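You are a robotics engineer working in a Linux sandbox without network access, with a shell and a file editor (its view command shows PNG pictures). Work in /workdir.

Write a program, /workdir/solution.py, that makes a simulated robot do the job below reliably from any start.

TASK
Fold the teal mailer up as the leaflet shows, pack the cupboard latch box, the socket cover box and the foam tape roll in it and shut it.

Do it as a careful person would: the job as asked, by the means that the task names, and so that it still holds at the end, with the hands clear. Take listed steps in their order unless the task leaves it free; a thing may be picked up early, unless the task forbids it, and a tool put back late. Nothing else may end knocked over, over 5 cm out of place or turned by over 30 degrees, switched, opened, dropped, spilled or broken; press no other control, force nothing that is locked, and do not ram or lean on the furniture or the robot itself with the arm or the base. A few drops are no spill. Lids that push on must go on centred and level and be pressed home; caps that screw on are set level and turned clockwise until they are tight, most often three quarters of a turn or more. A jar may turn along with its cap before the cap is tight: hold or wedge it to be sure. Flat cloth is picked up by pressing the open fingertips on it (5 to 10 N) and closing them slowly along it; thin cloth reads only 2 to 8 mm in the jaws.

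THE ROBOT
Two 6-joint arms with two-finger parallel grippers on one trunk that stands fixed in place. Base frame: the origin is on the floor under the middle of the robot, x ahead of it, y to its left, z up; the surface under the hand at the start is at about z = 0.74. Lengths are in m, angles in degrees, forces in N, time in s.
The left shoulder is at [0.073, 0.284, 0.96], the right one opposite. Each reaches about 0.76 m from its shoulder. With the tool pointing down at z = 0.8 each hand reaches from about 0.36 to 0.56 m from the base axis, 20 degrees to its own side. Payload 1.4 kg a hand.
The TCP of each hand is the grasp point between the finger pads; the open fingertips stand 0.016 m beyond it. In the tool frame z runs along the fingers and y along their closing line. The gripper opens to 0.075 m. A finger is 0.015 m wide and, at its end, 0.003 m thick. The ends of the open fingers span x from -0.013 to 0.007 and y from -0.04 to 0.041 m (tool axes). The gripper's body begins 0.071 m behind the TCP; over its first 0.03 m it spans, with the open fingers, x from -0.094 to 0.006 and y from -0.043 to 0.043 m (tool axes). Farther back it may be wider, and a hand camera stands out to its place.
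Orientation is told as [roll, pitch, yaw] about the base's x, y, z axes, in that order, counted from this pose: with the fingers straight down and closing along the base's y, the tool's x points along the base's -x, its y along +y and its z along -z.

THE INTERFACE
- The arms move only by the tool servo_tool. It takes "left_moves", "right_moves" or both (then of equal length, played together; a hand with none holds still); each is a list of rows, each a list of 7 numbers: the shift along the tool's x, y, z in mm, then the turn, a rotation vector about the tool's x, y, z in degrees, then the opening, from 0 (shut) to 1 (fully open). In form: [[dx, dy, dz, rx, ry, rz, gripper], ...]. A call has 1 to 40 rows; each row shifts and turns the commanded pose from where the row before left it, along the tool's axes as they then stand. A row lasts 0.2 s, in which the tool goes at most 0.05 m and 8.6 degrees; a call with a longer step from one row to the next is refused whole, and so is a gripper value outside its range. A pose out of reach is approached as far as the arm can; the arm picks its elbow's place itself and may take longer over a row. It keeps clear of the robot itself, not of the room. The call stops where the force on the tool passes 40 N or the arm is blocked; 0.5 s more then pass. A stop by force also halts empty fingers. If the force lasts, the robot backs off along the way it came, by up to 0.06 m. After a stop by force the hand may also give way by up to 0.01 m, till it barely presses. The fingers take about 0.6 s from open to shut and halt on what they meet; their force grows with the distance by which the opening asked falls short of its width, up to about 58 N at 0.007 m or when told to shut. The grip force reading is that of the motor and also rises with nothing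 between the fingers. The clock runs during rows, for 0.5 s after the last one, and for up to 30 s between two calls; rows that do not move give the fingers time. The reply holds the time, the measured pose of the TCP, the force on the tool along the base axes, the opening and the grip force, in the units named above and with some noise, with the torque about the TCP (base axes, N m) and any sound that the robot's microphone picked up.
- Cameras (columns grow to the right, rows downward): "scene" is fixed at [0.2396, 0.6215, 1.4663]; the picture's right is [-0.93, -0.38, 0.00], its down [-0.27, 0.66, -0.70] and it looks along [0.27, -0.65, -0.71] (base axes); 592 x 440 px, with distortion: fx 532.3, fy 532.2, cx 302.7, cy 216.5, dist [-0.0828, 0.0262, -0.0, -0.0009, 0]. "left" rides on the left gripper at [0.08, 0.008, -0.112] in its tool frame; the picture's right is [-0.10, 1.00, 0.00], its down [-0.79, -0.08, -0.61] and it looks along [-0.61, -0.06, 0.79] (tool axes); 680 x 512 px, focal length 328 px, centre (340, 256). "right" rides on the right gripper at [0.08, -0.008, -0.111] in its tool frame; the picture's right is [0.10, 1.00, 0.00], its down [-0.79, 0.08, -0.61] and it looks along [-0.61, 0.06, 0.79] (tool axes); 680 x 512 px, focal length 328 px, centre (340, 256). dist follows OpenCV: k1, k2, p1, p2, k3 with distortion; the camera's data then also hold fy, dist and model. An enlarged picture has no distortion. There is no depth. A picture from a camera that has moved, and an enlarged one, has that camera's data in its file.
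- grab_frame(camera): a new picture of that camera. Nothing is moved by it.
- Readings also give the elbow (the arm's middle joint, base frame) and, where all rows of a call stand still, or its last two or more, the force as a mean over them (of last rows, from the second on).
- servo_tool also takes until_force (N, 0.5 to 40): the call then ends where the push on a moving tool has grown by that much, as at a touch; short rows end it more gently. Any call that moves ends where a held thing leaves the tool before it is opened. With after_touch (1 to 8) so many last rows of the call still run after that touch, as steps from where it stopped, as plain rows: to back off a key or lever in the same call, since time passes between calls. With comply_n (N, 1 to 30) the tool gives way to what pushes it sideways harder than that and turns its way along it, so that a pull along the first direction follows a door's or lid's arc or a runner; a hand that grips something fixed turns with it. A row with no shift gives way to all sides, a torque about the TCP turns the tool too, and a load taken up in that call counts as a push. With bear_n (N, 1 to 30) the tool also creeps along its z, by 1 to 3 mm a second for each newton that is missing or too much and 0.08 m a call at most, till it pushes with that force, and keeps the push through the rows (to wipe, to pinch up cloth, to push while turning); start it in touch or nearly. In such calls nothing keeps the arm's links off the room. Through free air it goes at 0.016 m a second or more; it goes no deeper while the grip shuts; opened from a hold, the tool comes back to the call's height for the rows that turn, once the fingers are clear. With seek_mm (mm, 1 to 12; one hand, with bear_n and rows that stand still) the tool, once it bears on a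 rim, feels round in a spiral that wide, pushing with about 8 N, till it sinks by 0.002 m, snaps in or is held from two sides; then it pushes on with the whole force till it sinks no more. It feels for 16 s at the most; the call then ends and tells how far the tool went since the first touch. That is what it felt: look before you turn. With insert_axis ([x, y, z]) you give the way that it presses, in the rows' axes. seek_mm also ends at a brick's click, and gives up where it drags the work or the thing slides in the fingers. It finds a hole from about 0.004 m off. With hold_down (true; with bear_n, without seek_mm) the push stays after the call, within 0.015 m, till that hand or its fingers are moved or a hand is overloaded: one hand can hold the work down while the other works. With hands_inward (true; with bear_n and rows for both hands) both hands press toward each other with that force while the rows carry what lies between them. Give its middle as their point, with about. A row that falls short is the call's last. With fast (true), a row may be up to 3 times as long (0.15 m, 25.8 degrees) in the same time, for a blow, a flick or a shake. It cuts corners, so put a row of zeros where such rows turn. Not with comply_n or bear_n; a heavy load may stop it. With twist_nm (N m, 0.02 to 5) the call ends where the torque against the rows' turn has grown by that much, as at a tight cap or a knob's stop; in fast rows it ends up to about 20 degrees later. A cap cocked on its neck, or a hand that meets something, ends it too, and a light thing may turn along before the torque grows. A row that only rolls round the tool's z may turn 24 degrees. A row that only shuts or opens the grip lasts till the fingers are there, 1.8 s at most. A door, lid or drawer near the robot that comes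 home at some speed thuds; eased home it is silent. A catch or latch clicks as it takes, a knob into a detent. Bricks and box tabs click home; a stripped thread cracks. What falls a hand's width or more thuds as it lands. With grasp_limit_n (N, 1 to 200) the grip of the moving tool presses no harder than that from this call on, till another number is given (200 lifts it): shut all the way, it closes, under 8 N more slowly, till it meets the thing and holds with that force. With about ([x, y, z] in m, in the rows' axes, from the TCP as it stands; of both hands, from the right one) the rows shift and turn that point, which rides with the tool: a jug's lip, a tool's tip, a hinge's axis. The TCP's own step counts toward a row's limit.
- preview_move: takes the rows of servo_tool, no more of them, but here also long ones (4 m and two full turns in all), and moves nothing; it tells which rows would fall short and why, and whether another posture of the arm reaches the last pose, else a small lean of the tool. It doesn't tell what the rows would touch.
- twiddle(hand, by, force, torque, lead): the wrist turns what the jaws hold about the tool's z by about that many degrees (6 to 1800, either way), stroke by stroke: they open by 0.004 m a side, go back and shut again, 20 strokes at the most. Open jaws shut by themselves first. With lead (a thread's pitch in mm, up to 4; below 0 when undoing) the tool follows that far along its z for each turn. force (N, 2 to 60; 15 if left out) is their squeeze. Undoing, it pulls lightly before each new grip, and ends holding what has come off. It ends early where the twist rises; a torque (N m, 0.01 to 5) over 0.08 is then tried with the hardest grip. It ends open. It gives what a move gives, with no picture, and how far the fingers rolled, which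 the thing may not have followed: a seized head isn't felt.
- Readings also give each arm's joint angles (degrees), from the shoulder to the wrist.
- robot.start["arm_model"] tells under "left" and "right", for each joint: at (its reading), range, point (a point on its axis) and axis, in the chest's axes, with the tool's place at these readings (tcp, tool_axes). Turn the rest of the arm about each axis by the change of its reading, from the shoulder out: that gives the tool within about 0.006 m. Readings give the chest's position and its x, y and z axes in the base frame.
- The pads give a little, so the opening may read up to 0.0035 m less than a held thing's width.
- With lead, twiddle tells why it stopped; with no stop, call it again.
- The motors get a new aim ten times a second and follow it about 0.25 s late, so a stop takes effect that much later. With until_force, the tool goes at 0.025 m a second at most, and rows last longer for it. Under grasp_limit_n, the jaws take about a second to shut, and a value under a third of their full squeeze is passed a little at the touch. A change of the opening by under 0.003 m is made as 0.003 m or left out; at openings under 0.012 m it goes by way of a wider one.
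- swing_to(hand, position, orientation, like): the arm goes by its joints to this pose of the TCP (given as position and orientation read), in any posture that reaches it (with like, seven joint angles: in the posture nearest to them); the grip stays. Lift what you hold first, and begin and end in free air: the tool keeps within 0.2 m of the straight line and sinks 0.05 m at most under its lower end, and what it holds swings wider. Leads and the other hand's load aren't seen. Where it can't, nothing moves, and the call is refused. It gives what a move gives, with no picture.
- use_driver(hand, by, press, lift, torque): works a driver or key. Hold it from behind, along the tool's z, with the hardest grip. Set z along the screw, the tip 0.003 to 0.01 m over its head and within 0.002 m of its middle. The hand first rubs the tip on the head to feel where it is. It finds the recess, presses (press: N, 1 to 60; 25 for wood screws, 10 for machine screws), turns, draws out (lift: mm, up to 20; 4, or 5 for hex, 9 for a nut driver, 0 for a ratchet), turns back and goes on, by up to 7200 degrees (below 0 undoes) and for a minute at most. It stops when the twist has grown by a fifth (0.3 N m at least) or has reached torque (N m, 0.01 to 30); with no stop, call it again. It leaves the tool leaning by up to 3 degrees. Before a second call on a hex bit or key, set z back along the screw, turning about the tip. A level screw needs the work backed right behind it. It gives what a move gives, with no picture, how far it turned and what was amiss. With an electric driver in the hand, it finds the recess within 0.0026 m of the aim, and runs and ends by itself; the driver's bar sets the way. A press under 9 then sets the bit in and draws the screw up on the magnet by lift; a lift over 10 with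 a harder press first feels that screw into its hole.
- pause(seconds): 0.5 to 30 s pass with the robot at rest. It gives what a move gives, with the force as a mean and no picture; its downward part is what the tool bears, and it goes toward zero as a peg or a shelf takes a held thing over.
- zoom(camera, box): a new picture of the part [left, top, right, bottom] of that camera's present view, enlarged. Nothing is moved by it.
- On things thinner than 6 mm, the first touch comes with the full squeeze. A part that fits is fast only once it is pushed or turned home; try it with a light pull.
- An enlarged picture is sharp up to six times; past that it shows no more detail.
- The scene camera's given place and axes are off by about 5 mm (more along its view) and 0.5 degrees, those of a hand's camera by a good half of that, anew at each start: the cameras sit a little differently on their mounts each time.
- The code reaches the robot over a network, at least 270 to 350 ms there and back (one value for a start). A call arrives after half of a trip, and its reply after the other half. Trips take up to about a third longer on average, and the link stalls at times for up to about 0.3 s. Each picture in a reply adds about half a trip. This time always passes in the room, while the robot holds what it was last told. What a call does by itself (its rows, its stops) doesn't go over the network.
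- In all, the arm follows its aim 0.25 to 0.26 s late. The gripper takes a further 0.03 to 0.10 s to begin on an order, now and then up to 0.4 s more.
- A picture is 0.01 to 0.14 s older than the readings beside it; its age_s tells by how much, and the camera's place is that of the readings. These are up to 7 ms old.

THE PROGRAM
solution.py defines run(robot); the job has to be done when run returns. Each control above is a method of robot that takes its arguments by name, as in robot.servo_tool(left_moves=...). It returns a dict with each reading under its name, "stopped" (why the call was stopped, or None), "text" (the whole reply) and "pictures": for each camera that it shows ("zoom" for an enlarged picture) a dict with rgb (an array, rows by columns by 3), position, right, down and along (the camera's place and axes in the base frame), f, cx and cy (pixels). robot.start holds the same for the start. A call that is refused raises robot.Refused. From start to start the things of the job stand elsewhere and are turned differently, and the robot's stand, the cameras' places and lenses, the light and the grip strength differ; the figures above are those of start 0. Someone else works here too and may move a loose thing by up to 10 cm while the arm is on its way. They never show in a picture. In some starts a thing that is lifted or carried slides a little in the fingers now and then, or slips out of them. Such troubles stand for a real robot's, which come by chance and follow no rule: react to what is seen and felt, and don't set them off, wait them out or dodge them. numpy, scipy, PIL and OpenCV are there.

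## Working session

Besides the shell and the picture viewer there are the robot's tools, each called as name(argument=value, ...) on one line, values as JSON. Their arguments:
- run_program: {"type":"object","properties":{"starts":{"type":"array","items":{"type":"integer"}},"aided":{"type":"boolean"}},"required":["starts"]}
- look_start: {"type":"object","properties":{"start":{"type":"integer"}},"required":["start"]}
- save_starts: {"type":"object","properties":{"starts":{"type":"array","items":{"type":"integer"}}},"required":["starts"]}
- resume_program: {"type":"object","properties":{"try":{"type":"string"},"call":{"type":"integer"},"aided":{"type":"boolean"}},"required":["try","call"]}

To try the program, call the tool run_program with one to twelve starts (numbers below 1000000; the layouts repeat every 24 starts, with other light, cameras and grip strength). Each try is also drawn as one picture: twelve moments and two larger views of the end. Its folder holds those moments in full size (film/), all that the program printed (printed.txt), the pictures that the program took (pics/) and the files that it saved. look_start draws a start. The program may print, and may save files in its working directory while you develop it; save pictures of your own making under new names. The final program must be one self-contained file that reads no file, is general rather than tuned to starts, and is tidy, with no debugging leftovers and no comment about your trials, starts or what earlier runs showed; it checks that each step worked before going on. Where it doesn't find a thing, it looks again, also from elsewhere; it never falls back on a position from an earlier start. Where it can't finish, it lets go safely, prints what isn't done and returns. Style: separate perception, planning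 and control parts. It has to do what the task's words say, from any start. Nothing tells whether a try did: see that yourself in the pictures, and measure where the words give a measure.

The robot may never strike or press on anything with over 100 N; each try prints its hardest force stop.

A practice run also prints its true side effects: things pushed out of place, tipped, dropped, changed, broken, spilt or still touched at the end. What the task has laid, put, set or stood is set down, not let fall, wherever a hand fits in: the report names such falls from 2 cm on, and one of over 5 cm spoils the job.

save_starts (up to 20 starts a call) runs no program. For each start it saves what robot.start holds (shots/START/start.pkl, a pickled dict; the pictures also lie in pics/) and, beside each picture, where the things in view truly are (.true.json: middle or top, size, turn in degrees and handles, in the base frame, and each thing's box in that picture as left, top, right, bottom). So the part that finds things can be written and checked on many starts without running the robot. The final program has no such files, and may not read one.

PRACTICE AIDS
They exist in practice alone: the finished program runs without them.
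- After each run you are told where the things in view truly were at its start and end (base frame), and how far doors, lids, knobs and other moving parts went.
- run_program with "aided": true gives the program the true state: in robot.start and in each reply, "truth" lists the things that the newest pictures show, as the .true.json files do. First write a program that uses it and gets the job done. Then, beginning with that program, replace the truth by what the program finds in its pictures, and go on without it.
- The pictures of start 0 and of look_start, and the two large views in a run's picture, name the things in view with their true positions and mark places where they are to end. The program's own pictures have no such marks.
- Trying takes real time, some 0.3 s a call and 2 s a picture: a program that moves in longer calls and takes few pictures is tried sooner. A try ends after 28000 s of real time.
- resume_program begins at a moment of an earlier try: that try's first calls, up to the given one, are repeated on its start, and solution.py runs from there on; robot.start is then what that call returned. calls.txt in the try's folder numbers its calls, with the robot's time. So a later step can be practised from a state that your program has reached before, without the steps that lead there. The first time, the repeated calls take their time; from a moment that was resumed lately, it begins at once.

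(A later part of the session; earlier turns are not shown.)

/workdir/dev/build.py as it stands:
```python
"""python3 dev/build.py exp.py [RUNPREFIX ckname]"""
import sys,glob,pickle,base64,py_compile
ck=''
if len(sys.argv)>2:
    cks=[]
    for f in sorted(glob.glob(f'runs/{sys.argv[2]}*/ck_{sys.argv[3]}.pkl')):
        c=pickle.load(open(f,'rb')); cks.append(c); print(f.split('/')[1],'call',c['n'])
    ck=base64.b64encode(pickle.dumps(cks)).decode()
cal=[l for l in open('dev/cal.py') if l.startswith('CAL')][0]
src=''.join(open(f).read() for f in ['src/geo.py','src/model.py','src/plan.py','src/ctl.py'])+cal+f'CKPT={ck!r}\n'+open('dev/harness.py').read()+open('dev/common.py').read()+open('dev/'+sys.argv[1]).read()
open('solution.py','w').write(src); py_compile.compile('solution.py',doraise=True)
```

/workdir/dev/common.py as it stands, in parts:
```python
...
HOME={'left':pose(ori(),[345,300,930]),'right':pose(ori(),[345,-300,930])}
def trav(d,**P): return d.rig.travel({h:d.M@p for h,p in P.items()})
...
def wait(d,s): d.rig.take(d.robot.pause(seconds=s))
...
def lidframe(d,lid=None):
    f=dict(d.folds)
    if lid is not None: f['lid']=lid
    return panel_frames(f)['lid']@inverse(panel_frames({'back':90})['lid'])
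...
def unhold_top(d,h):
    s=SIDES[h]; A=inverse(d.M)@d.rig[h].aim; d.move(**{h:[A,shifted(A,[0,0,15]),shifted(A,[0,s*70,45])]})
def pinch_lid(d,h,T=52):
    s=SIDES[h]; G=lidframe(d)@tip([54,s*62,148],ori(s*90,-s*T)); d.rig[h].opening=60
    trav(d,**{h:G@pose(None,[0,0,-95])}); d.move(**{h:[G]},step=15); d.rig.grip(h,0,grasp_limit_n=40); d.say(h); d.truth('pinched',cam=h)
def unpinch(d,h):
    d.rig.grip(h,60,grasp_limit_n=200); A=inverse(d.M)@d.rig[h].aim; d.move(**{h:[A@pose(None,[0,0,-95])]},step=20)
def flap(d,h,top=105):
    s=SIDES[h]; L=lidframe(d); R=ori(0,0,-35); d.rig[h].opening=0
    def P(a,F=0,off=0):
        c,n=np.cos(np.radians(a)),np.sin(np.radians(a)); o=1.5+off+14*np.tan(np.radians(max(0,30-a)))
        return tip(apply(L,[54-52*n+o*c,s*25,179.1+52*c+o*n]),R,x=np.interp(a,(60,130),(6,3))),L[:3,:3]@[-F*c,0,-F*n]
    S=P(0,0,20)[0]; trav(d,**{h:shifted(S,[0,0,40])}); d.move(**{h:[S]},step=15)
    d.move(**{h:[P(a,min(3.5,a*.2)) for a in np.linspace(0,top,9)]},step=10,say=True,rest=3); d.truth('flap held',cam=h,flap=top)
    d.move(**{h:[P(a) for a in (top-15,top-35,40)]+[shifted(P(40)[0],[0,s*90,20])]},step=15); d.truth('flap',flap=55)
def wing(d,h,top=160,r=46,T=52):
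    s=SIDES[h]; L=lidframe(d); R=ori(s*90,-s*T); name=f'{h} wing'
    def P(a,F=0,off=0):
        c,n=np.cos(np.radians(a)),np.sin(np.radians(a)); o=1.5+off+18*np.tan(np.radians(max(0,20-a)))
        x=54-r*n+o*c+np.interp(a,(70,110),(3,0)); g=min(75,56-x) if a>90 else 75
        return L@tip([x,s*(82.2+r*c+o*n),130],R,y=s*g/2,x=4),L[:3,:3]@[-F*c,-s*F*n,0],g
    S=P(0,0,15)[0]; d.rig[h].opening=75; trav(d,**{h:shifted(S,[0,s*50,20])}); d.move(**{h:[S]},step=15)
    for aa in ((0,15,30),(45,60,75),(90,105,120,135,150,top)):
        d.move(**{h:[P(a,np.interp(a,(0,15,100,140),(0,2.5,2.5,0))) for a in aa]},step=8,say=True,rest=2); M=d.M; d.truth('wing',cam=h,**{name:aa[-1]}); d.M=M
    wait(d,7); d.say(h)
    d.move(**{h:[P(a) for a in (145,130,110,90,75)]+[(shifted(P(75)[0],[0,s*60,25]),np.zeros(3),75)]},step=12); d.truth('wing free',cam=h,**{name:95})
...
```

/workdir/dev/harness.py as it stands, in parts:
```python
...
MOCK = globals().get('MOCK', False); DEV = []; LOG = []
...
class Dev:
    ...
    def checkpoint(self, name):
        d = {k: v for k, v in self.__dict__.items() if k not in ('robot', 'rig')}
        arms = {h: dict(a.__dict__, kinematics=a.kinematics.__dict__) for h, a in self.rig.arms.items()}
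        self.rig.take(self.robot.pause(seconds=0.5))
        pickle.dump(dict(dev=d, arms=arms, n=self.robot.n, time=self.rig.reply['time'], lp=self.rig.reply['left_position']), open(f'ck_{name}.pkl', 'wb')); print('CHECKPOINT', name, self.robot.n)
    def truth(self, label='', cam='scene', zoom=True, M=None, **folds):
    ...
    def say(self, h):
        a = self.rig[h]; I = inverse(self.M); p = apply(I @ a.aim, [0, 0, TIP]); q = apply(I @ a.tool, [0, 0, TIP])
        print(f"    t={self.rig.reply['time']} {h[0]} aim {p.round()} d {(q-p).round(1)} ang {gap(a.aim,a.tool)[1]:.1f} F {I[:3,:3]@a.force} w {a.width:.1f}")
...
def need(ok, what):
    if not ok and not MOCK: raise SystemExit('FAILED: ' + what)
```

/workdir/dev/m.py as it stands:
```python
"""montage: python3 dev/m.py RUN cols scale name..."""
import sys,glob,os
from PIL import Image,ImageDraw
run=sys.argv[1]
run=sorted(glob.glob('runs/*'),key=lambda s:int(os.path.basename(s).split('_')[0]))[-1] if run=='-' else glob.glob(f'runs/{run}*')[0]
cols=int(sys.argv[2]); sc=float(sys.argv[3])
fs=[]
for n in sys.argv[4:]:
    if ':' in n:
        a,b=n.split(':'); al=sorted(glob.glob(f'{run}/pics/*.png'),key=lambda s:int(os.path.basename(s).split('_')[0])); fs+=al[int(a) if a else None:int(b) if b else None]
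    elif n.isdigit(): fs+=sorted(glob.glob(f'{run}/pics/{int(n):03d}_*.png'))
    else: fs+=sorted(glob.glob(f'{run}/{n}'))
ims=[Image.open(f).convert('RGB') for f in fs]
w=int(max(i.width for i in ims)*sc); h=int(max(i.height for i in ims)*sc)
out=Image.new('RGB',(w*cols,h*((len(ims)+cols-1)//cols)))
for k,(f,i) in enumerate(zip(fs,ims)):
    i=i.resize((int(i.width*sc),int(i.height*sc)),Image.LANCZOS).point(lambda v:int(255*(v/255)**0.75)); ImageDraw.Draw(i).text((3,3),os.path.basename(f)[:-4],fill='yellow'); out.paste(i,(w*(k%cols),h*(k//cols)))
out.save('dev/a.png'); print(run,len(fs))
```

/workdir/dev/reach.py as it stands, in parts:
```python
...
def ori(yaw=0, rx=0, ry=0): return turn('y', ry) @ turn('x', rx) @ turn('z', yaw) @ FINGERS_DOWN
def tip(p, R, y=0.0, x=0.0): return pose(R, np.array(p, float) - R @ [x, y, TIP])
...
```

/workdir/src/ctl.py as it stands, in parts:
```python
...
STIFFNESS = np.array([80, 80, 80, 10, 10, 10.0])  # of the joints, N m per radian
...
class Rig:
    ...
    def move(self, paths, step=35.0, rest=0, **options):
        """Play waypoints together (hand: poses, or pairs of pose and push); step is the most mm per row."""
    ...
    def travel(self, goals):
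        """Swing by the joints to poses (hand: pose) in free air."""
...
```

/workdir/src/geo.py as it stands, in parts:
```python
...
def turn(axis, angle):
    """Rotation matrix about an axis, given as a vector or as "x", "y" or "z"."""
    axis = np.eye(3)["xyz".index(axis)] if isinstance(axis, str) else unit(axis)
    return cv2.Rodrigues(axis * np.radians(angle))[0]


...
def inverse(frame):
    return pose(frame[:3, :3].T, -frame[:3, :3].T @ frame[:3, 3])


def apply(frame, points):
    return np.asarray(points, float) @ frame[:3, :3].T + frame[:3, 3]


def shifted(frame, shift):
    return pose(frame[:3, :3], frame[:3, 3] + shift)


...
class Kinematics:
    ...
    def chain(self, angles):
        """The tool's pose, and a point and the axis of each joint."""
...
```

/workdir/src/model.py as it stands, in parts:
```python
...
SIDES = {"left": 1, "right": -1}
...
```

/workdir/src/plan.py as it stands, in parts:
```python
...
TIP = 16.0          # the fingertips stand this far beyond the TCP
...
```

View /workdir/dev/a.png

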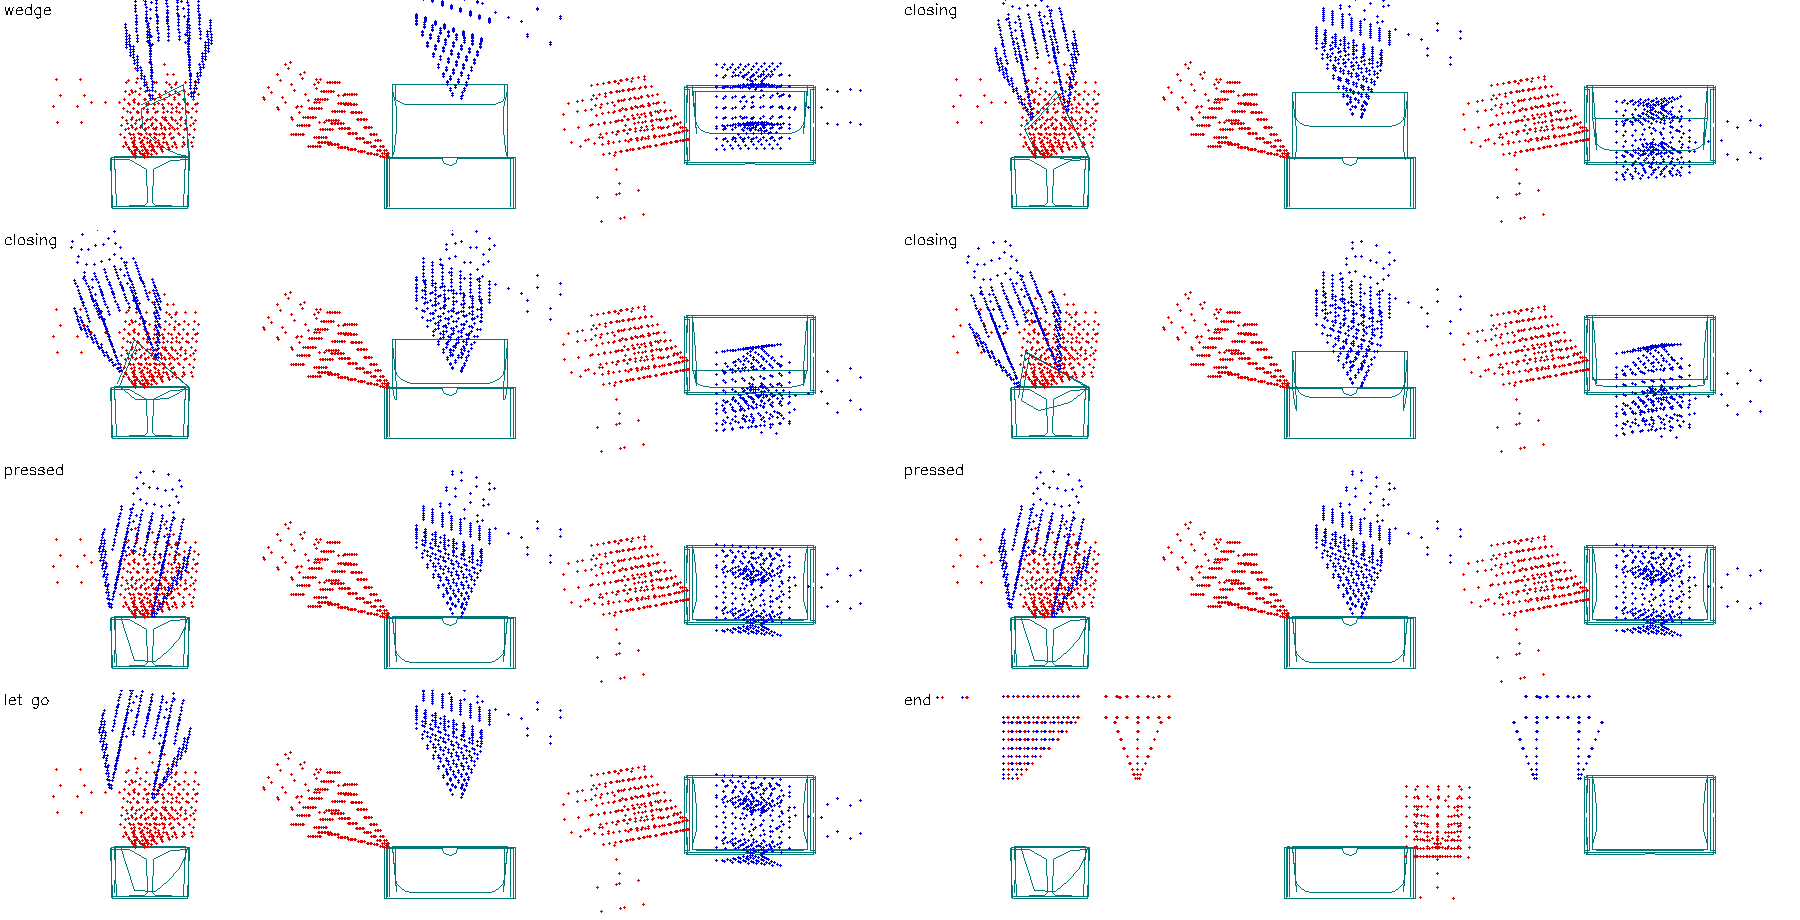

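resume_program(try="048_start10", call=238, aided=true)

```text
start 10: the program ran to its end; ended at 756 s after 72 calls; force stops 0; side effects: none; picture: runs/049_start10/film.png
truly, at the start (base frame, m): teal mailer middle [0.379, -0.05, 0.741], turned -86.0 degrees; cupboard latch box middle [0.507, 0.376, 0.749], turned -176.0 degrees; teal mailer inside top [0.382, -0.049, 0.743], turned -86.0 degrees; socket cover box middle [0.301, -0.363, 0.748], turned 26.0 degrees; foam tape roll middle [0.462, -0.394, 0.748], turned 134.0 degrees; teal mailer left front ear middle [0.281, 0.057, 0.741], turned to -0.0 degrees (shut 90.0, open 0.0); teal mailer right inner wall middle [0.394, -0.258, 0.741], turned to 0.0 degrees (shut 90.0, open 0.0); teal mailer right wall top middle [0.391, -0.219, 0.741], turned to 0.0 degrees (shut 90.0, open 0.0); teal mailer front wall middle [0.289, -0.056, 0.741], turned to -0.0 degrees (shut 90.0, open 0.0); teal mailer right outer wall middle [0.388, -0.179, 0.741], turned to -0.0 degrees (shut 90.0, open 0.0); teal mailer left outer wall middle [0.369, 0.08, 0.741], turned to -0.0 degrees (shut 90.0, open 0.0); teal mailer right front ear middle [0.298, -0.17, 0.741], turned to -0.0 degrees (shut 90.0, open 0.0); teal mailer left wall top middle [0.366, 0.12, 0.741], turned to 0.0 degrees (shut 90.0, open 0.0); teal mailer left inner wall middle [0.363, 0.159, 0.741], turned to 0.0 degrees (shut 90.0, open 0.0); teal mailer right back ear middle [0.476, -0.157, 0.741], turned to 0.0 degrees (shut 90.0, open 0.0); teal mailer left back ear middle [0.459, 0.071, 0.741], turned to 0.0 degrees (shut 90.0, open 0.0)
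truly, at the end (base frame, m): teal mailer middle [0.472, 0.082, 0.741], turned -135.0 degrees; cupboard latch box middle [0.507, 0.376, 0.749], turned -176.0 degrees; teal mailer inside top [0.475, 0.079, 0.743], turned -135.0 degrees; socket cover box middle [0.301, -0.363, 0.748], turned 26.0 degrees; foam tape roll middle [0.462, -0.395, 0.748], turned 133.0 degrees; teal mailer front wall middle [0.433, 0.12, 0.778], turned to 89.8 degrees (shut 90.0, open 0.0); teal mailer tuck flap middle [0.475, 0.079, 0.943], turned to -2.5 degrees (shut 90.0, open 0.0); teal mailer left lid wing middle [0.536, 0.134, 0.853], turned to 90.3 degrees (shut 90.0, open 0.0); teal mailer left front ear middle [0.514, 0.167, 0.777], turned to 89.9 degrees (shut 90.0, open 0.0); teal mailer left wall top middle [0.535, 0.146, 0.815], turned to 83.0 degrees (shut 90.0, open 0.0); teal mailer left inner wall middle [0.533, 0.143, 0.779], turned to 96.4 degrees (shut 90.0, open 0.0); teal mailer left outer wall middle [0.538, 0.148, 0.778], turned to 89.7 degrees (shut 90.0, open 0.0); teal mailer lid middle [0.496, 0.058, 0.863], turned to 20.6 degrees (shut 90.0, open 0.0); teal mailer right lid wing middle [0.419, 0.017, 0.853], turned to 87.4 degrees (shut 90.0, open 0.0); teal mailer right wall top middle [0.408, 0.018, 0.815], turned to 82.5 degrees (shut 90.0, open 0.0); teal mailer right inner wall middle [0.411, 0.021, 0.779], turned to 96.9 degrees (shut 90.0, open 0.0)
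truly, parts that move: teal mailer left front ear turns from 90 (shut) to 0 (open) degrees: -0 at the start, -0.9 to 157.2 on the way, 89.9 at the end; teal mailer right inner wall turns from 90 (shut) to 0 (open) degrees: 0 at the start, 0 to 99.7 on the way, 96.9 at the end; teal mailer right wall top turns from 90 (shut) to 0 (open) degrees: 0 at the start, 0 to 83 on the way, 82.5 at the end; teal mailer front wall turns from 90 (shut) to 0 (open) degrees: -0 at the start, -0 to 89.8 on the way, 89.8 at the end; teal mailer right outer wall turns from 90 (shut) to 0 (open) degrees: -0 at the start, -0 to 89.7 on the way, 89.7 at the end; teal mailer left outer wall turns from 90 (shut) to 0 (open) degrees: -0 at the start, -0 to 90.3 on the way, 89.7 at the end; teal mailer right front ear turns from 90 (shut) to 0 (open) degrees: -0 at the start, -0 to 89.5 on the way, 89.5 at the end; teal mailer left wall top turns from 90 (shut) to 0 (open) degrees: 0 at the start, -0.1 to 95.6 on the way, 83 at the end
=99 LO=90 LT=81 LW=91 lid=4 RT=83
    t=668.8 r aim [  69. -125.  128.] d [-3.3 -0.1  0.1] ang 0.7 F [ 2.9 -2.2  0.3] w 75.0
  [wing] [400.  -8.] -2.5 tilt 1 front=89 LBE=90 LFE=90 LI=98 LO=90 LT=81 LW=91 lid=13 RBE=90 RT=83 RW=15
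    t=671.8 r aim [ 47. -98. 126.] d [2.5 0.5 3.7] ang 0.9 F [ 3.9 -3.3 -0.8] w 75.0
  [wing] [398.  -9.] -4.0 tilt 2 LBE=90 LFE=90 LI=98 LO=90 LT=81 LW=91 RBE=90 RI=96 RO=90 RT=83 RW=57
    t=676.0 r aim [ 43. -42. 126.] d [-3.7 -2.4  0.6] ang 0.4 F [-3.8 -0.6  1.2] w 19.2
  [wing] [399.  -9.] -3.7 tilt 4 LBE=90 LFE=90 LI=98 LO=90 LT=81 LW=91 lid=3 RBE=90 RI=97 RT=83 RW=155
    t=684.3 r aim [ 43. -42. 126.] d [-3.5 -2.2  0.7] ang 0.4 F [-2.3 -2.5  1. ] w 19.2
  [wing free] [399.  -9.] -3.3 tilt 3 back=90 front=90 LBE=90 LFE=90 LI=98 LO=90 LT=81 LW=91 lid=4 RT=83 RW=92
CHECKPOINT rwing 288
    t=704.0 r aim [ 31. -10. 163.] d [ 3.2  7.1 21.4] ang 2.7 F [5.  3.4 9.3] w 56.0
  [wedge] [390. -15.] -8.8 tilt 23 flap=24 LBE=90 LFE=90 LI=98 LO=90 LT=82 LW=91 lid=7 RBE=90 RT=83 RW=88
    t=707.1 r aim [ -3. -10. 139.] d [ 6.1 12.8 33.5] ang 5.2 F [-4.8 -5.5 10. ] w 47.5
  [closing] [391. -16.] -8.3 tilt 24 flap=27 LBE=90 LFE=90 LI=98 LO=90 LT=82 LW=91 lid=21 RI=97 RT=83 RW=88
    t=710.2 r aim [-18. -10. 108.] d [16.3 33.  55.5] ang 10.4 F [-3.3 -3.2 15.4] w 55.0
  [closing] [395. -13.] -7.0 tilt 32 flap=33 LBE=90 LFE=90 LI=98 LO=90 LT=82 LW=91 lid=35 RI=97 RT=83 RW=88
    t=712.8 r aim [-18. -10.  90.] d [18.2 37.9 70.3] ang 12.2 F [-5.7 -6.3 20.2] w 61.2
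  [closing] [396. -12.] -7.0 tilt 34 flap=38 LBE=90 LFE=90 LI=98 LO=90 LT=82 LW=91 lid=39 RI=97 RT=83 RW=88
CHECKPOINT tucked 299
u 51.35915974955597 g 60.80286463008433
    t=718.1 r aim [-26. -10.  84.] d [27.1 22.  43.1] ang 10.5 F [-3.8 -4.5 13.2] w 61.7
  [pressed] [430.  51.] -33.6 tilt 3 flap=-2 front=90 LFE=90 LI=97 LO=90 lid=32 RBE=90 RI=97 RO=90 RT=82 RW=88
     ~ 720.5 stopped in row 4 (right hand): the held thing left the tool; the commanded pose is now the measured one
STOPPED stopped in row 4 (right hand): the held thing left the tool; the commanded pose is now the measured one
    t=720.5 r aim [-11.  -7. 127.] d [0. 0. 0.] ang 0.0 F [1.1 0.9 0.4] w 60.5
  [pressed] [465.  96.] -45.3  back=91 flap=-5 front=90 LFE=90 LW=90 lid=29 RBE=90 RI=97 RO=90 RT=82 RW=88
  [let go] [461.  96.] -48.2  back=91 flap=-2 front=90 LFE=90 LI=96 lid=21 RBE=90 RI=97 RO=90 RT=82 RW=87
  [end] [472.  82.] -44.7  flap=-2 front=90 LBE=90 LFE=90 LI=96 LO=90 LT=83 LW=90 lid=21 RI=97 RT=82 RW=87
```

```bash
cd /workdir; head -36 runs/049_start10/printed.txt; python3 dev/m.py 049 5 0.53 -20:
```

```text
    t=581.3 l aim [ 0. 90. 84.] d [1.7 1.  3. ] ang 0.6 F [ 0.4 -0.3  0.5] w 0.0
    t=585.0 l aim [ 0. 90. 78.] d [-31.1  40.7 -76.1] ang 18.4 F [-0.2 -0.4 -0.3] w 0.0
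  [top held] [405.  -8.] -2.2  back=89 front=88 LBE=90 LFE=90 LI=100 LO=90 LT=80 lid=6 RFE=90 RI=96 RT=83 RW=1
  [tray] [405. -10.] -1.8  LBE=90 LFE=90 LI=100 LO=90 LT=80 RBE=90 RFE=90 RI=96 RO=90 RT=83 RW=1
CHECKPOINT tray2 248
    t=603.3 r aim [ 51. -62. 148.] d [-1.5 -0.2  3.5] ang 0.5 F [1.3 0.  0.3] w 2.2
  [pinched] [406.  -9.] -2.2  back=89 front=88 LBE=90 LT=80 lid=6 RBE=90 RI=96 RO=90 RT=83
    t=613.8 l aim [  1.  25. 165.] d [27.9 -4.1 30.3] ang 7.8 F [2.  0.2 7.5] w 0.0
  [flap held] [403.  -7.] 0.0  back=89 flap=35 front=88 LI=100 LT=80 lid=8 RBE=90 RI=96 RO=90 RT=83 RW=1
  [flap] [399.  -3.] -0.7  back=90 flap=16 front=88 LT=80 lid=5 RBE=90 RI=96 RO=90 RT=83 RW=1
    t=628.4 l aim [ 69. 125. 128.] d [-2.3  0.8 -2.9] ang 0.9 F [ 4.4  2.2 -0.6] w 75.0
  [wing] [399.  -7.] -0.3  flap=14 LBE=90 LI=100 LO=90 LT=80 LW=28 lid=5 RBE=90 RI=96 RT=83 RW=1
    t=631.4 l aim [ 46.  98. 126.] d [-0.1 -1.8 -1.4] ang 1.0 F [ 2.8  1.5 -0.8] w 75.0
  [wing] [399.  -7.] -0.8  flap=14 LBE=90 LFE=90 LI=100 LO=90 LT=80 LW=74 lid=5 RBE=90 RT=83 RW=1
    t=635.6 l aim [ 42.  42. 126.] d [ 1.9  6.8 -1.5] ang 0.8 F [-2.   2.7  0.7] w 19.2
  [wing] [401.  -8.] -1.8  back=90 flap=14 LBE=90 LFE=90 LI=99 LO=90 LT=80 LW=154 lid=5 RT=83 RW=1
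    t=644.0 l aim [ 42.  42. 126.] d [ 1.9  6.4 -1.4] ang 0.8 F [-2.3  2.4  0.4] w 19.2
  [wing free] [402.  -8.] -1.8  back=90 flap=14 LT=80 LW=91 lid=4 RBE=90 RFE=90 RI=96 RO=90 RT=83
CHECKPOINT lwing 270
    t=655.2 l aim [-15.  90.  84.] d [ 1.3 -0.2  3.7] ang 0.6 F [1.  2.  1.3] w 0.0
     ~ 658.8 heard: click, click
    t=658.8 l aim [-15.  90.  78.] d [-0.2  3.8 -8. ] ang 2.0 F [ 0.2 -0.9 18.6] w 0.0
  [top held] [402.  -8.] -1.8  flap=14 front=89 LBE=90 LFE=90 LI=99 LO=90 LT=81 LW=91 lid=4 RT=83
    t=668.8 r aim [  69. -125.  128.] d [-3.3 -0.1  0.1] ang 0.7 F [ 2.9 -2.2  0.3] w 75.0
  [wing] [400.  -8.] -2.5 tilt 1 front=89 LBE=90 LFE=90 LI=98 LO=90 LT=81 LW=91 lid=13 RBE=90 RT=83 RW=15
    t=671.8 r aim [ 47. -98. 126.] d [2.5 0.5 3.7] ang 0.9 F [ 3.9 -3.3 -0.8] w 75.0
  [wing] [398.  -9.] -4.0 tilt 2 LBE=90 LFE=90 LI=98 LO=90 LT=81 LW=91 RBE=90 RI=96 RO=90 RT=83 RW=57
    t=676.0 r aim [ 43. -42. 126.] d [-3.7 -2.4  0.6] ang 0.4 F [-3.8 -0.6  1.2] w 19.2
  [wing] [399.  -9.] -3.7 tilt 4 LBE=90 LFE=90 LI=98 LO=90 LT=81 LW=91 lid=3 RBE=90 RI=97 RT=83 RW=155
    t=684.3 r aim [ 43. -42. 126.] d [-3.5 -2.2  0.7] ang 0.4 F [-2.3 -2.5  1. ] w 19.2
  [wing free] [399.  -9.] -3.3 tilt 3 back=90 front=90 LBE=90 LFE=90 LI=98 LO=90 LT=81 LW=91 lid=4 RT=83 RW=92
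CHECKPOINT rwing 288
    t=704.0 r aim [ 31. -10. 163.] d [ 3.2  7.1 21.4] ang 2.7 F [5.  3.4 9.3] w 56.0
  [wedge] [390. -15.] -8.8 tilt 23 flap=24 LBE=90 LFE=90 LI=98 LO=90 LT=82 LW=91 lid=7 RBE=90 RT=83 RW=88
    t=707.1 r aim [ -3. -10. 139.] d [ 6.1 12.8 33.5] ang 5.2 F [-4.8 -5.5 10. ] w 47.5
  [closing] [391. -16.] -8.3 tilt 24 flap=27 LBE=90 LFE=90 LI=98 LO=90 LT=82 LW=91 lid=21 RI=97 RT=83 RW=88
runs/049_start10 20
```

View /workdir/dev/a.png

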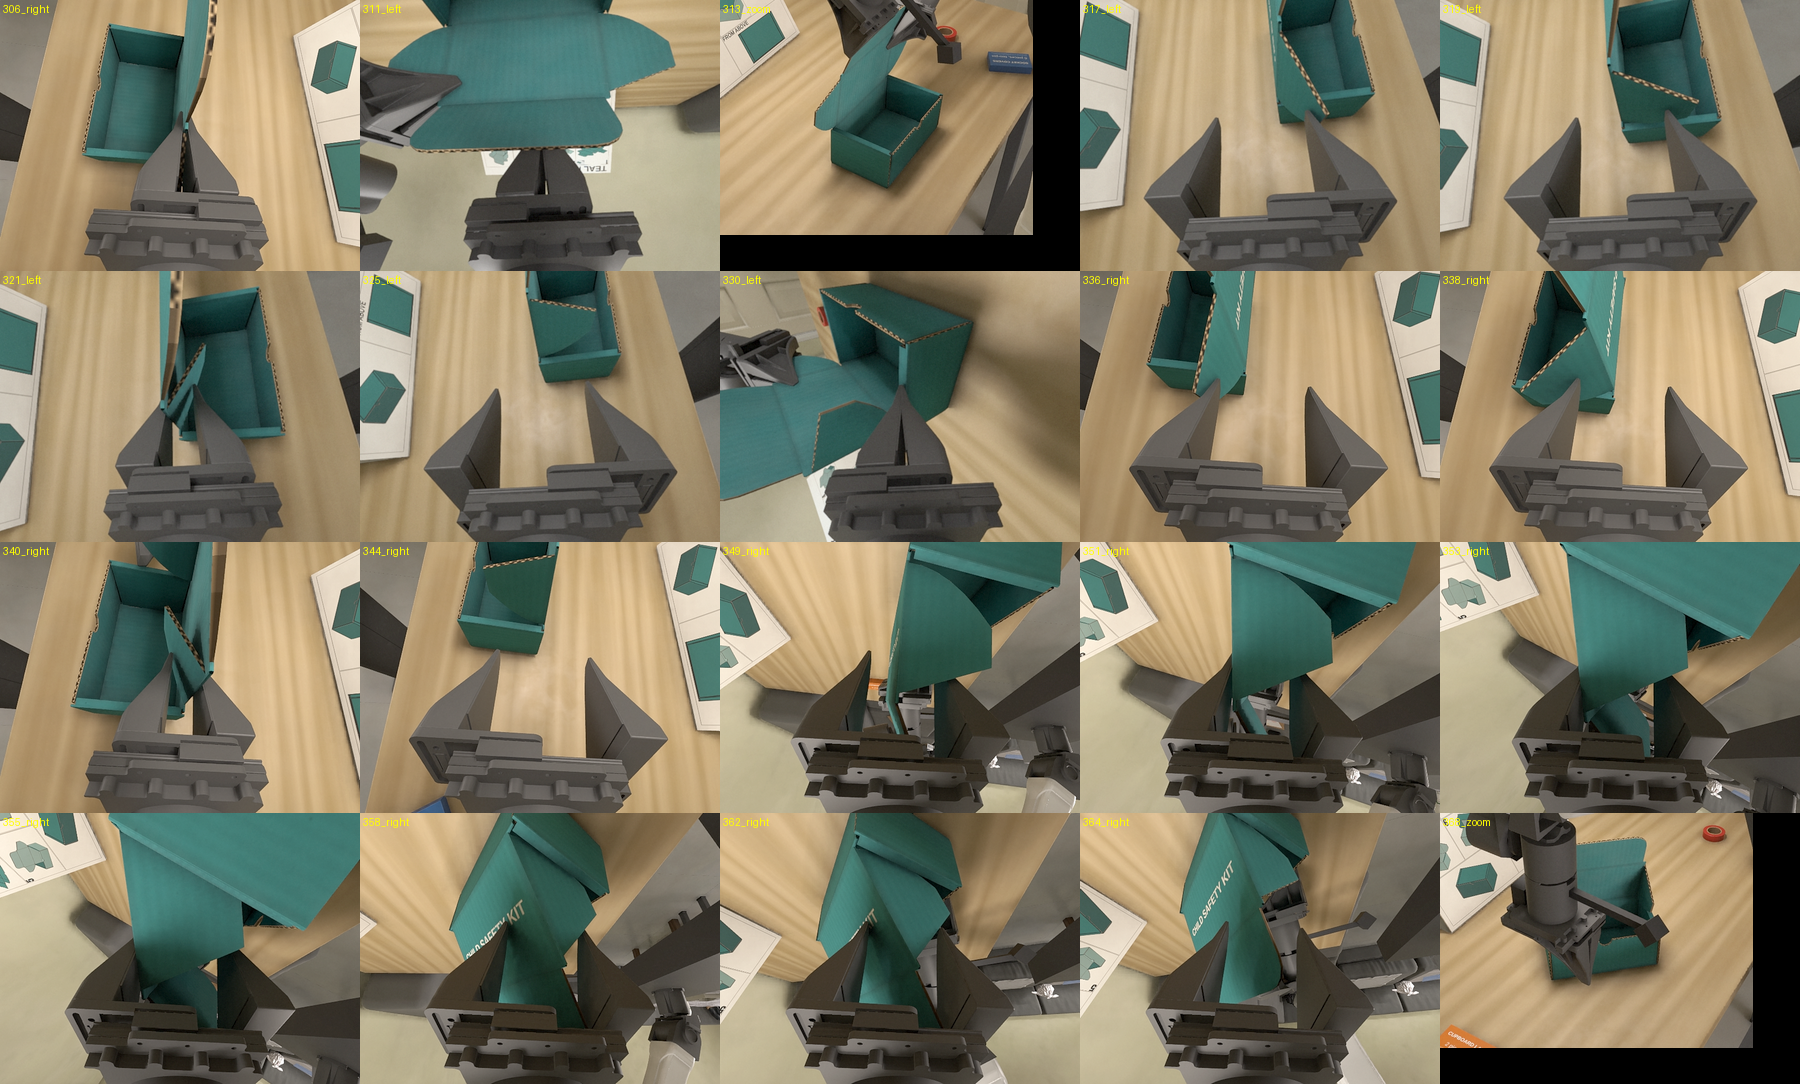

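```bash
cd /workdir; cat >> dev/common.py <<'E'
def tip_compliance(arm):
    T,points,axes=arm.kinematics.chain(arm.angles+arm.offsets); J=np.cross(axes,apply(T,(0,0,TIP))-points).T/1000
    return J@np.diag(1/STIFFNESS)@J.T*1000
def sweep(d,h,P,angles,F,Fmax=8,gain=.7,say=True,**k):
    """P(a) -> (pose, unit push[, opening]); the push adapts to the lag"""
    arm=d.rig[h]
    for a in angles:
        G,n,*g=P(a); d.move(**{h:[(G,F*n,*g)]},step=8,**k); N=d.M[:3,:3]@n
        lag=(apply(arm.aim,(0,0,TIP))-apply(arm.tool,(0,0,TIP)))@N
        if say and not MOCK: print(f'      a={a:.0f} F={F:.1f} lag={lag:.1f}',(inverse(d.M)[:3,:3]@(apply(arm.tool,(0,0,TIP))-apply(arm.aim,(0,0,TIP)))).round())
        if not MOCK: F=np.clip(F+gain*lag/(N@tip_compliance(arm)@N),0,Fmax)
    return F
def hold_top(d,h,N=20,X=-15,T=55,Y=87.5):
    s=SIDES[h]; R=turn('z',s*10)@ori(0,-s*T); P=lambda z,y=Y:tip([X,s*y,z],R); d.rig[h].opening=0
    trav(d,**{h:P(120,150)}); d.move(**{h:[P(95),P(82)]},g=0,step=15,rest=1,say=True)
    d.move(**{h:[P(76),(P(76),[0,-s*N*.15,-N])]},step=4,say=True,rest=2); d.truth('top held',cam=h)
def flap(d,h,top=108):
    s=SIDES[h]; L=lidframe(d); R=ori(0,0,-28); d.rig[h].opening=0
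    def P(a,off=0):
        c,n=np.cos(np.radians(a)),np.sin(np.radians(a)); o=1.5+off+14*np.tan(np.radians(max(0,23-a)))
        return tip(apply(L,[54-52*n+o*c,s*25,179.1+52*c+o*n]),R,x=np.interp(a,(60,130),(6,3))),L[:3,:3]@[-c,0,-n]
    S=P(0,20)[0]; trav(d,**{h:shifted(S,[0,0,40])}); d.move(**{h:[S,P(0)[0]]},step=15)
    sweep(d,h,P,np.linspace(12,top,9),3); d.truth('flap held',cam=h,flap=top)
    d.move(**{h:[P(a)[0] for a in (top-15,top-35,40)]+[shifted(P(40)[0],[0,s*90,20])]},step=15); d.truth('flap',flap=55)
def wedge(d,h,a,f,g=None,r=46,lift=0):
    s=SIDES[h]; p=np.interp(a,(5,60),(-3,35)); R=ori(-s*90,-s*np.interp(a,(5,40),(20,5)),-p); L=lidframe(d,a)
    c,n=np.cos(np.radians(f)),np.sin(np.radians(f)); A=apply(L,[54-r*n+1.5*c,s*15,179.1+r*c+1.5*n])
    across=R[:,1]*s; normal=L[:3,0]; g=g or (apply(L,[55.5,0,179.1])-A)@normal/(across@normal)
    return tip(A+[0,0,lift],R,y=-s*(g/2+np.interp(f+a-p,(80,110),(3,0))),x=5),L[:3,:3]@[-c,0,-n],g
def close(d,h):
    a0,f0=d.folds['lid'],d.folds['flap']; M=d.M; S=wedge(d,h,a0,f0,60,lift=20); d.rig[h].opening=60; trav(d,**{h:S[0]})
    sweep(d,h,lambda f:wedge(d,h,a0,f,60),np.linspace(f0+5,110,5),.3,4); d.truth('wedge',cam=h,flap=111); d.M=M
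    G,n,g=wedge(d,h,a0,112); d.move(**{h:[(G,n*2,g)]},step=5); d.say(h); d.truth('wedge',cam=h,flap=111); d.M=M
    F=1.5
    for aa in ((12,20,28),(36,44,50),(56,62)):
        F=sweep(d,h,lambda a:(wedge(d,h,a,112)[0],-lidframe(d,a)[:3,0],wedge(d,h,a,112)[2]),aa,F,6); d.say(h); d.truth('closing',cam=h,lid=aa[-1]); d.M=M
def press_lid(d,h):
    s=SIDES[h]; A=inverse(d.M)@d.rig[h].aim; g=d.rig[h].opening; M=d.M
    u=apply(inverse(lidframe(d,62))@A,[0,s*g/2,TIP])[2]-74.5; print('u',u,'g',g)
    def P(a): L=lidframe(d,a); return tip(apply(L,[55.5,s*15,74.5+u]),ori(-s*90,-s*5,np.interp(a,(62,66,76,90),(-35,-20,0,8))),y=s*g/2,x=5),-L[:3,0]
    F=sweep(d,h,P,(66,72,78,84,90),3,10); d.truth('pressed',cam=h,lid=90,flap=90); d.M=M
    wait(d,10); d.truth('pressed',cam=h)
    A=inverse(d.M)@d.rig[h].aim; d.move(**{h:[A,shifted(A,[0,0,15]),shifted(A,[0,0,70])]},step=6); d.truth('let go',cam=h)
E
sed -i 's/def wing(d,h,top=160/def wing(d,h,top=168/; s/(90,105,120,135,150,top)/(90,105,120,135,150,160,top)/' dev/common.py
cat > dev/e1.py <<'E'
def run(robot):
    d=Dev(robot); rig=d.rig
    pinch_lid(d,'right'); flap(d,'left'); wing(d,'left'); d.checkpoint('lwing')
    hold_top(d,'left'); unpinch(d,'right'); wing(d,'right'); d.truth('wings'); d.checkpoint('rwing'); need(d.folds['flap']>45,'flap')
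    close(d,'right'); d.checkpoint('tucked'); press_lid(d,'right'); unhold_top(d,'left'); rig.travel(HOME); wait(d,10); d.truth('end')
E
python3 dev/build.py e1.py 049 tray2 && python3 dev/mock.py 049 tray2 2>&1 | grep '??\|snap\|rror\|^u' | grep -v "snap wing"
```

```text
049_start10 call 248
  snap pinched {'l': {}, 'r': {'lid': 0, 'flap': 9, 'RW': 0}}
    m=Mock(st,ck); G['SNAP']=m.snap; os.chdir('/tmp'); G['run'](m); os.chdir('/workdir')
RuntimeError: travel: out of reach [('left', array([ 476.,   13., 1030.]))]
```

```bash
cd /workdir; python3 - <<'E'
s=open('dev/common.py').read()
s=s.replace("R=ori(0,0,-28); d.rig[h].opening=0\n    def P(a,off=0):","R=ori(0,0,-35); d.rig[h].opening=0\n    def P(a,off=0):").replace("max(0,23-a)","max(0,30-a)")
open('dev/common.py','w').write(s)
E
python3 dev/build.py e1.py 049 tray2 && python3 dev/mock.py 049 tray2 2>&1 | grep '??\|snap\|rror\|^u' | grep -v "snap wing "
```

```text
049_start10 call 248
  snap pinched {'l': {}, 'r': {'lid': 0, 'flap': 9, 'RW': 0}}
  snap flap held {'l': {'flap': 0}, 'r': {'lid': 0, 'flap': 5, 'RW': 0}}
  snap flap {'l': {}, 'r': {'lid': 0, 'flap': 8, 'RW': 0}}
  snap top held {'l': {'LFE': 6, 'LO': 0, 'LT': 0, 'LI': 0}, 'r': {'lid': 0, 'flap': 8, 'RW': 0}}
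   ?? t=664 {'rJ6': 4}
   ?? t=667 {'rJ6': 6}
  snap wings {'l': {'LFE': 6, 'LO': 0, 'LT': 0, 'LI': 0}, 'r': {}}
    m=Mock(st,ck); G['SNAP']=m.snap; os.chdir('/tmp'); G['run'](m); os.chdir('/workdir')
RuntimeError: travel: out of reach [('right', array([448., -27., 979.]))]
```

```bash
cd /workdir; sed -i 's/p=np.interp(a,(5,60),(-3,35)); R=ori(-s\*90,-s\*np.interp(a,(5,40),(20,5)),-p)/p=np.interp(a,(5,60),(3,35)); R=ori(-s*90,-s*np.interp(a,(5,40),(22,5)),-p)/' dev/common.py
python3 dev/build.py e1.py 049 tray2 && python3 dev/mock.py 049 tray2 2>&1 | grep '??\|snap\|rror\|^u' | grep -v "snap wing " | tail -14
```

```text
049_start10 call 248
  snap top held {'l': {'LFE': 6, 'LO': 0, 'LT': 0, 'LI': 0}, 'r': {'lid': 0, 'flap': 8, 'RW': 0}}
   ?? t=664 {'rJ6': 4}
   ?? t=667 {'rJ6': 6}
  snap wings {'l': {'LFE': 6, 'LO': 0, 'LT': 0, 'LI': 0}, 'r': {}}
  snap wedge {'l': {'LFE': 6, 'LO': 0, 'LT': 0, 'LI': 0}, 'r': {'flap': 0}}
  snap wedge {'l': {'LFE': 6, 'LO': 0, 'LT': 0, 'LI': 0}, 'r': {'lid': 0, 'flap': 0}}
  snap closing {'l': {'LFE': 6, 'LO': 0, 'LT': 0, 'LI': 0, 'LW': 9}, 'r': {'lid': 0, 'flap': 0}}
  snap closing {'l': {'LFE': 6, 'LO': 0, 'LT': 0, 'LI': 0, 'LW': 5}, 'r': {'lid': 0, 'flap': 0}}
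  snap closing {'l': {'LFE': 6, 'LO': 0, 'LT': 0, 'LI': 0, 'LW': 4}, 'r': {'front': 9, 'lid': 0, 'flap': 0}}
u 67.72929498692517 g 49.57945726179182
  snap pressed {'l': {'lid': 3, 'LFE': 6, 'LO': 0, 'LT': 0, 'LI': 0, 'LW': 2}, 'r': {'front': 11, 'lid': 0}}
  snap pressed {'l': {'lid': 3, 'LFE': 6, 'LO': 0, 'LT': 0, 'LI': 0, 'LW': 2}, 'r': {'front': 11, 'lid': 0}}
  snap let go {'l': {'lid': 3, 'LFE': 6, 'LO': 0, 'LT': 0, 'LI': 0, 'LW': 2}, 'r': {}}
  snap end {'l': {}, 'r': {}}
```

resume_program(try="049_start10", call=248, aided=true)

```text
start 10: the program crashed; ended at 699 s after 49 calls; force stops 0; side effects: kit mailer left roll is still touched; picture: runs/050_start10/film.png
truly, at the start (base frame, m): teal mailer middle [0.379, -0.05, 0.741], turned -86.0 degrees; cupboard latch box middle [0.507, 0.376, 0.749], turned -176.0 degrees; teal mailer inside top [0.382, -0.049, 0.743], turned -86.0 degrees; socket cover box middle [0.301, -0.363, 0.748], turned 26.0 degrees; foam tape roll middle [0.462, -0.394, 0.748], turned 134.0 degrees; teal mailer left front ear middle [0.281, 0.057, 0.741], turned to -0.0 degrees (shut 90.0, open 0.0); teal mailer right inner wall middle [0.394, -0.258, 0.741], turned to 0.0 degrees (shut 90.0, open 0.0); teal mailer right wall top middle [0.391, -0.219, 0.741], turned to 0.0 degrees (shut 90.0, open 0.0); teal mailer front wall middle [0.289, -0.056, 0.741], turned to -0.0 degrees (shut 90.0, open 0.0); teal mailer right outer wall middle [0.388, -0.179, 0.741], turned to -0.0 degrees (shut 90.0, open 0.0); teal mailer left outer wall middle [0.369, 0.08, 0.741], turned to -0.0 degrees (shut 90.0, open 0.0); teal mailer right front ear middle [0.298, -0.17, 0.741], turned to -0.0 degrees (shut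 90.0, open 0.0); teal mailer left wall top middle [0.366, 0.12, 0.741], turned to 0.0 degrees (shut 90.0, open 0.0); teal mailer left inner wall middle [0.363, 0.159, 0.741], turned to 0.0 degrees (shut 90.0, open 0.0); teal mailer right back ear middle [0.476, -0.157, 0.741], turned to 0.0 degrees (shut 90.0, open 0.0); teal mailer left back ear middle [0.459, 0.071, 0.741], turned to 0.0 degrees (shut 90.0, open 0.0)
truly, at the end (base frame, m): teal mailer middle [0.374, -0.008, 0.741], turned -107.0 degrees; cupboard latch box middle [0.507, 0.376, 0.749], turned -176.0 degrees; teal mailer inside top [0.378, -0.009, 0.743], turned -107.0 degrees; socket cover box middle [0.301, -0.363, 0.748], turned 26.0 degrees; foam tape roll middle [0.462, -0.395, 0.748], turned 133.0 degrees; teal mailer left wall top middle [0.401, 0.078, 0.814], turned to 93.8 degrees (shut 90.0, open 0.0); teal mailer left front ear middle [0.372, 0.087, 0.777], turned to 89.9 degrees (shut 90.0, open 0.0); teal mailer left outer wall middle [0.402, 0.082, 0.778], turned to 89.8 degrees (shut 90.0, open 0.0); teal mailer left lid wing middle [0.415, 0.061, 0.862], turned to 99.2 degrees (shut 90.0, open 0.0); teal mailer right lid wing middle [0.384, -0.125, 0.865], turned to 4.1 degrees (shut 90.0, open 0.0); teal mailer front wall middle [0.323, 0.008, 0.778], turned to 89.5 degrees (shut 90.0, open 0.0); teal mailer lid middle [0.418, -0.021, 0.866], turned to 7.6 degrees (shut 90.0, open 0.0); teal mailer back wall middle [0.426, -0.023, 0.778], turned to 90.8 degrees (shut 90.0, open 0.0); teal mailer right wall top middle [0.348, -0.094, 0.815], turned to 82.9 degrees (shut 90.0, open 0.0); teal mailer right back ear middle [0.376, -0.103, 0.776], turned to 89.5 degrees (shut 90.0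, open 0.0); teal mailer tuck flap middle [0.396, -0.014, 0.947], turned to 18.4 degrees (shut 90.0, open 0.0)
truly, parts that move: teal mailer left front ear turns from 90 (shut) to 0 (open) degrees: -0 at the start, -0 to 90 on the way, 89.9 at the end; teal mailer right inner wall turns from 90 (shut) to 0 (open) degrees: 0 at the start, 0 to 96.5 on the way, 96.5 at the end; teal mailer right wall top turns from 90 (shut) to 0 (open) degrees: 0 at the start, 0 to 83 on the way, 82.9 at the end; teal mailer front wall turns from 90 (shut) to 0 (open) degrees: -0 at the start, -0 to 89.5 on the way, 89.5 at the end; teal mailer right outer wall turns from 90 (shut) to 0 (open) degrees: -0 at the start, -0 to 89.7 on the way, 89.7 at the end; teal mailer left outer wall turns from 90 (shut) to 0 (open) degrees: -0 at the start, -0 to 90.3 on the way, 89.8 at the end; teal mailer right front ear turns from 90 (shut) to 0 (open) degrees: -0 at the start, -0 to 89.5 on the way, 89.5 at the end; teal mailer left wall top turns from 90 (shut) to 0 (open) degrees: 0 at the start, 0 to 93.8 on the way, 93.8 at the end
[12.  1.  5.]
      a=72 F=4.6 lag=11.6 [16. -0.  8.]
      a=84 F=5.8 lag=12.8 [21. -1. 12.]
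    t=619.0 l aim [  0.  25. 174.] d [30.1 -3.8 17.1] ang 7.4 F [ 6.8 -2.9  7.1] w 0.0
      a=96 F=7.5 lag=11.4 [30. -4. 17.]
    t=620.3 l aim [  2.  25. 163.] d [34.  -4.1 24.3] ang 8.8 F [ 1.9 -0.8  8.3] w 0.0
      a=108 F=8.0 lag=9.6 [34. -4. 24.]
  [flap held] [404.  -9.] 0.0  back=90 flap=36 front=88 LBE=90 LI=100 LT=80 lid=8 RI=96 RO=90 RT=83 RW=2
  [flap] [395.  -3.] -0.7 tilt 1 back=90 flap=21 front=89 LT=80 lid=4 RBE=90 RI=96 RO=90 RT=83 RW=1
    t=635.6 l aim [ 69. 125. 128.] d [-3.1 -1.5 -2.5] ang 1.2 F [4.7 2.3 0.6] w 74.7
  [wing] [398.  -8.] 0.0  flap=18 LBE=90 LI=99 LO=90 LT=80 LW=32 lid=4 RBE=90 RI=96 RT=83 RW=1
    t=638.6 l aim [ 46.  98. 126.] d [-1.8 -2.  -0.6] ang 1.2 F [ 2.5  2.3 -1.3] w 75.0
  [wing] [398.  -8.] -0.8  flap=18 LBE=90 LFE=90 LI=99 LO=90 LT=80 LW=74 lid=4 RBE=90 RT=83 RW=1
    t=643.8 l aim [ 46.  40. 126.] d [ 4.5  4.7 -0.3] ang 1.1 F [5.1 3.6 0.1] w 14.3
  [wing] [401.  -9.] -1.1  back=90 flap=18 LBE=90 LI=99 LO=90 LT=80 LW=167 lid=4 RBE=90 RT=83 RW=1
    t=652.2 l aim [ 46.  40. 126.] d [5.1 4.4 0. ] ang 1.0 F [-0.   1.6  0.2] w 11.5
  [wing free] [400.  -7.] -1.1  back=90 flap=18 LT=80 LW=100 lid=4 RBE=90 RFE=90 RI=96 RO=90 RT=83
CHECKPOINT lwing 278
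    t=663.3 l aim [-15.  88.  82.] d [0.2 0.8 1.6] ang 0.3 F [-3.6  0.2  1.3] w 0.0
     ~ 667.2 heard: click, click
    t=667.2 l aim [-15.  88.  76.] d [-1.5  0.6 -6. ] ang 1.5 F [-0.5  1.3 17.4] w 0.0
  [top held] [400.  -7.] -1.5  flap=18 front=89 LBE=90 LFE=90 LI=89 LO=90 LT=92 LW=100 lid=4 RT=83
    t=677.3 r aim [  69. -125.  128.] d [-3. -1. -1.] ang 0.8 F [ 4.  -2.1 -0.3] w 74.5
  [wing] [398.  -8.] -2.2  front=89 LFE=90 LI=87 LO=90 LT=93 LW=100 lid=13 RBE=90 RO=90 RT=83 RW=14
    t=680.3 r aim [ 47. -98. 126.] d [3.6 0.5 6.3] ang 1.5 F [ 2.4 -2.1  0.2] w 74.5
  [wing] [388.  -8.] -8.4  front=90 LFE=90 LI=87 LO=90 LT=94 LW=99 lid=17 RBE=90 RI=96 RT=83 RW=9
    t=684.7 r aim [ 46. -40. 126.] d [-1.4 -0.7  3.8] ang 0.7 F [-2.4 -0.8  0.2] w 13.2
  [wing] [385.  -8.] -10.3  back=91 flap=18 front=90 LFE=90 LI=87 LO=90 LT=94 LW=99 lid=8 RT=83 RW=4
    t=693.1 r aim [ 46. -40. 126.] d [-1.3 -0.5  3.9] ang 0.7 F [-2.  -1.2  0.4] w 13.2
  [wing free] [374.  -8.] -16.9  back=91 front=90 LFE=90 LI=86 LO=90 LT=94 LW=99 lid=8 RBE=90 RT=83 RW=4
  [wings] [374.  -8.] -16.9  back=91 flap=18 front=90 LFE=90 LO=90 LT=94 LW=99 lid=8 RBE=90 RT=83 RW=4
CHECKPOINT rwing 297
FAILED: flap
```

```bash
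cd /workdir; head -14 runs/050_start10/printed.txt; ls runs/050_start10/pics | grep png | tail -14 | tr '\n' ' '; python3 dev/m.py 050 2 1 -14:-12
```

```text
    t=603.3 r aim [ 51. -62. 148.] d [-2.  -0.2  3. ] ang 0.3 F [-0.   0.2  1.1] w 2.2
  [pinched] [405.  -9.] -2.2  back=89 front=88 LBE=90 LT=80 lid=6 RBE=90 RI=96 RO=90 RT=83
      a=12 F=3.0 lag=-4.7 [-3.  2. -5.]
      a=24 F=2.5 lag=2.0 [ 3.  2. -1.]
      a=36 F=2.7 lag=3.8 [4. 2. 1.]
      a=48 F=3.1 lag=6.8 [6. 1. 4.]
      a=60 F=3.7 lag=9.7 [12.  1.  5.]
      a=72 F=4.6 lag=11.6 [16. -0.  8.]
      a=84 F=5.8 lag=12.8 [21. -1. 12.]
    t=619.0 l aim [  0.  25. 174.] d [30.1 -3.8 17.1] ang 7.4 F [ 6.8 -2.9  7.1] w 0.0
      a=96 F=7.5 lag=11.4 [30. -4. 17.]
    t=620.3 l aim [  2.  25. 163.] d [34.  -4.1 24.3] ang 8.8 F [ 1.9 -0.8  8.3] w 0.0
      a=108 F=8.0 lag=9.6 [34. -4. 24.]
  [flap held] [404.  -9.] 0.0  back=90 flap=36 front=88 LBE=90 LI=100 LT=80 lid=8 RI=96 RO=90 RT=83 RW=2
308_right.png 320_left.png 322_zoom.png 327_left.png 329_left.png 331_left.png 334_left.png 340_left.png 346_right.png 348_right.png 350_right.png 353_right.png 354_zoom.png runs/050_start10 1
```

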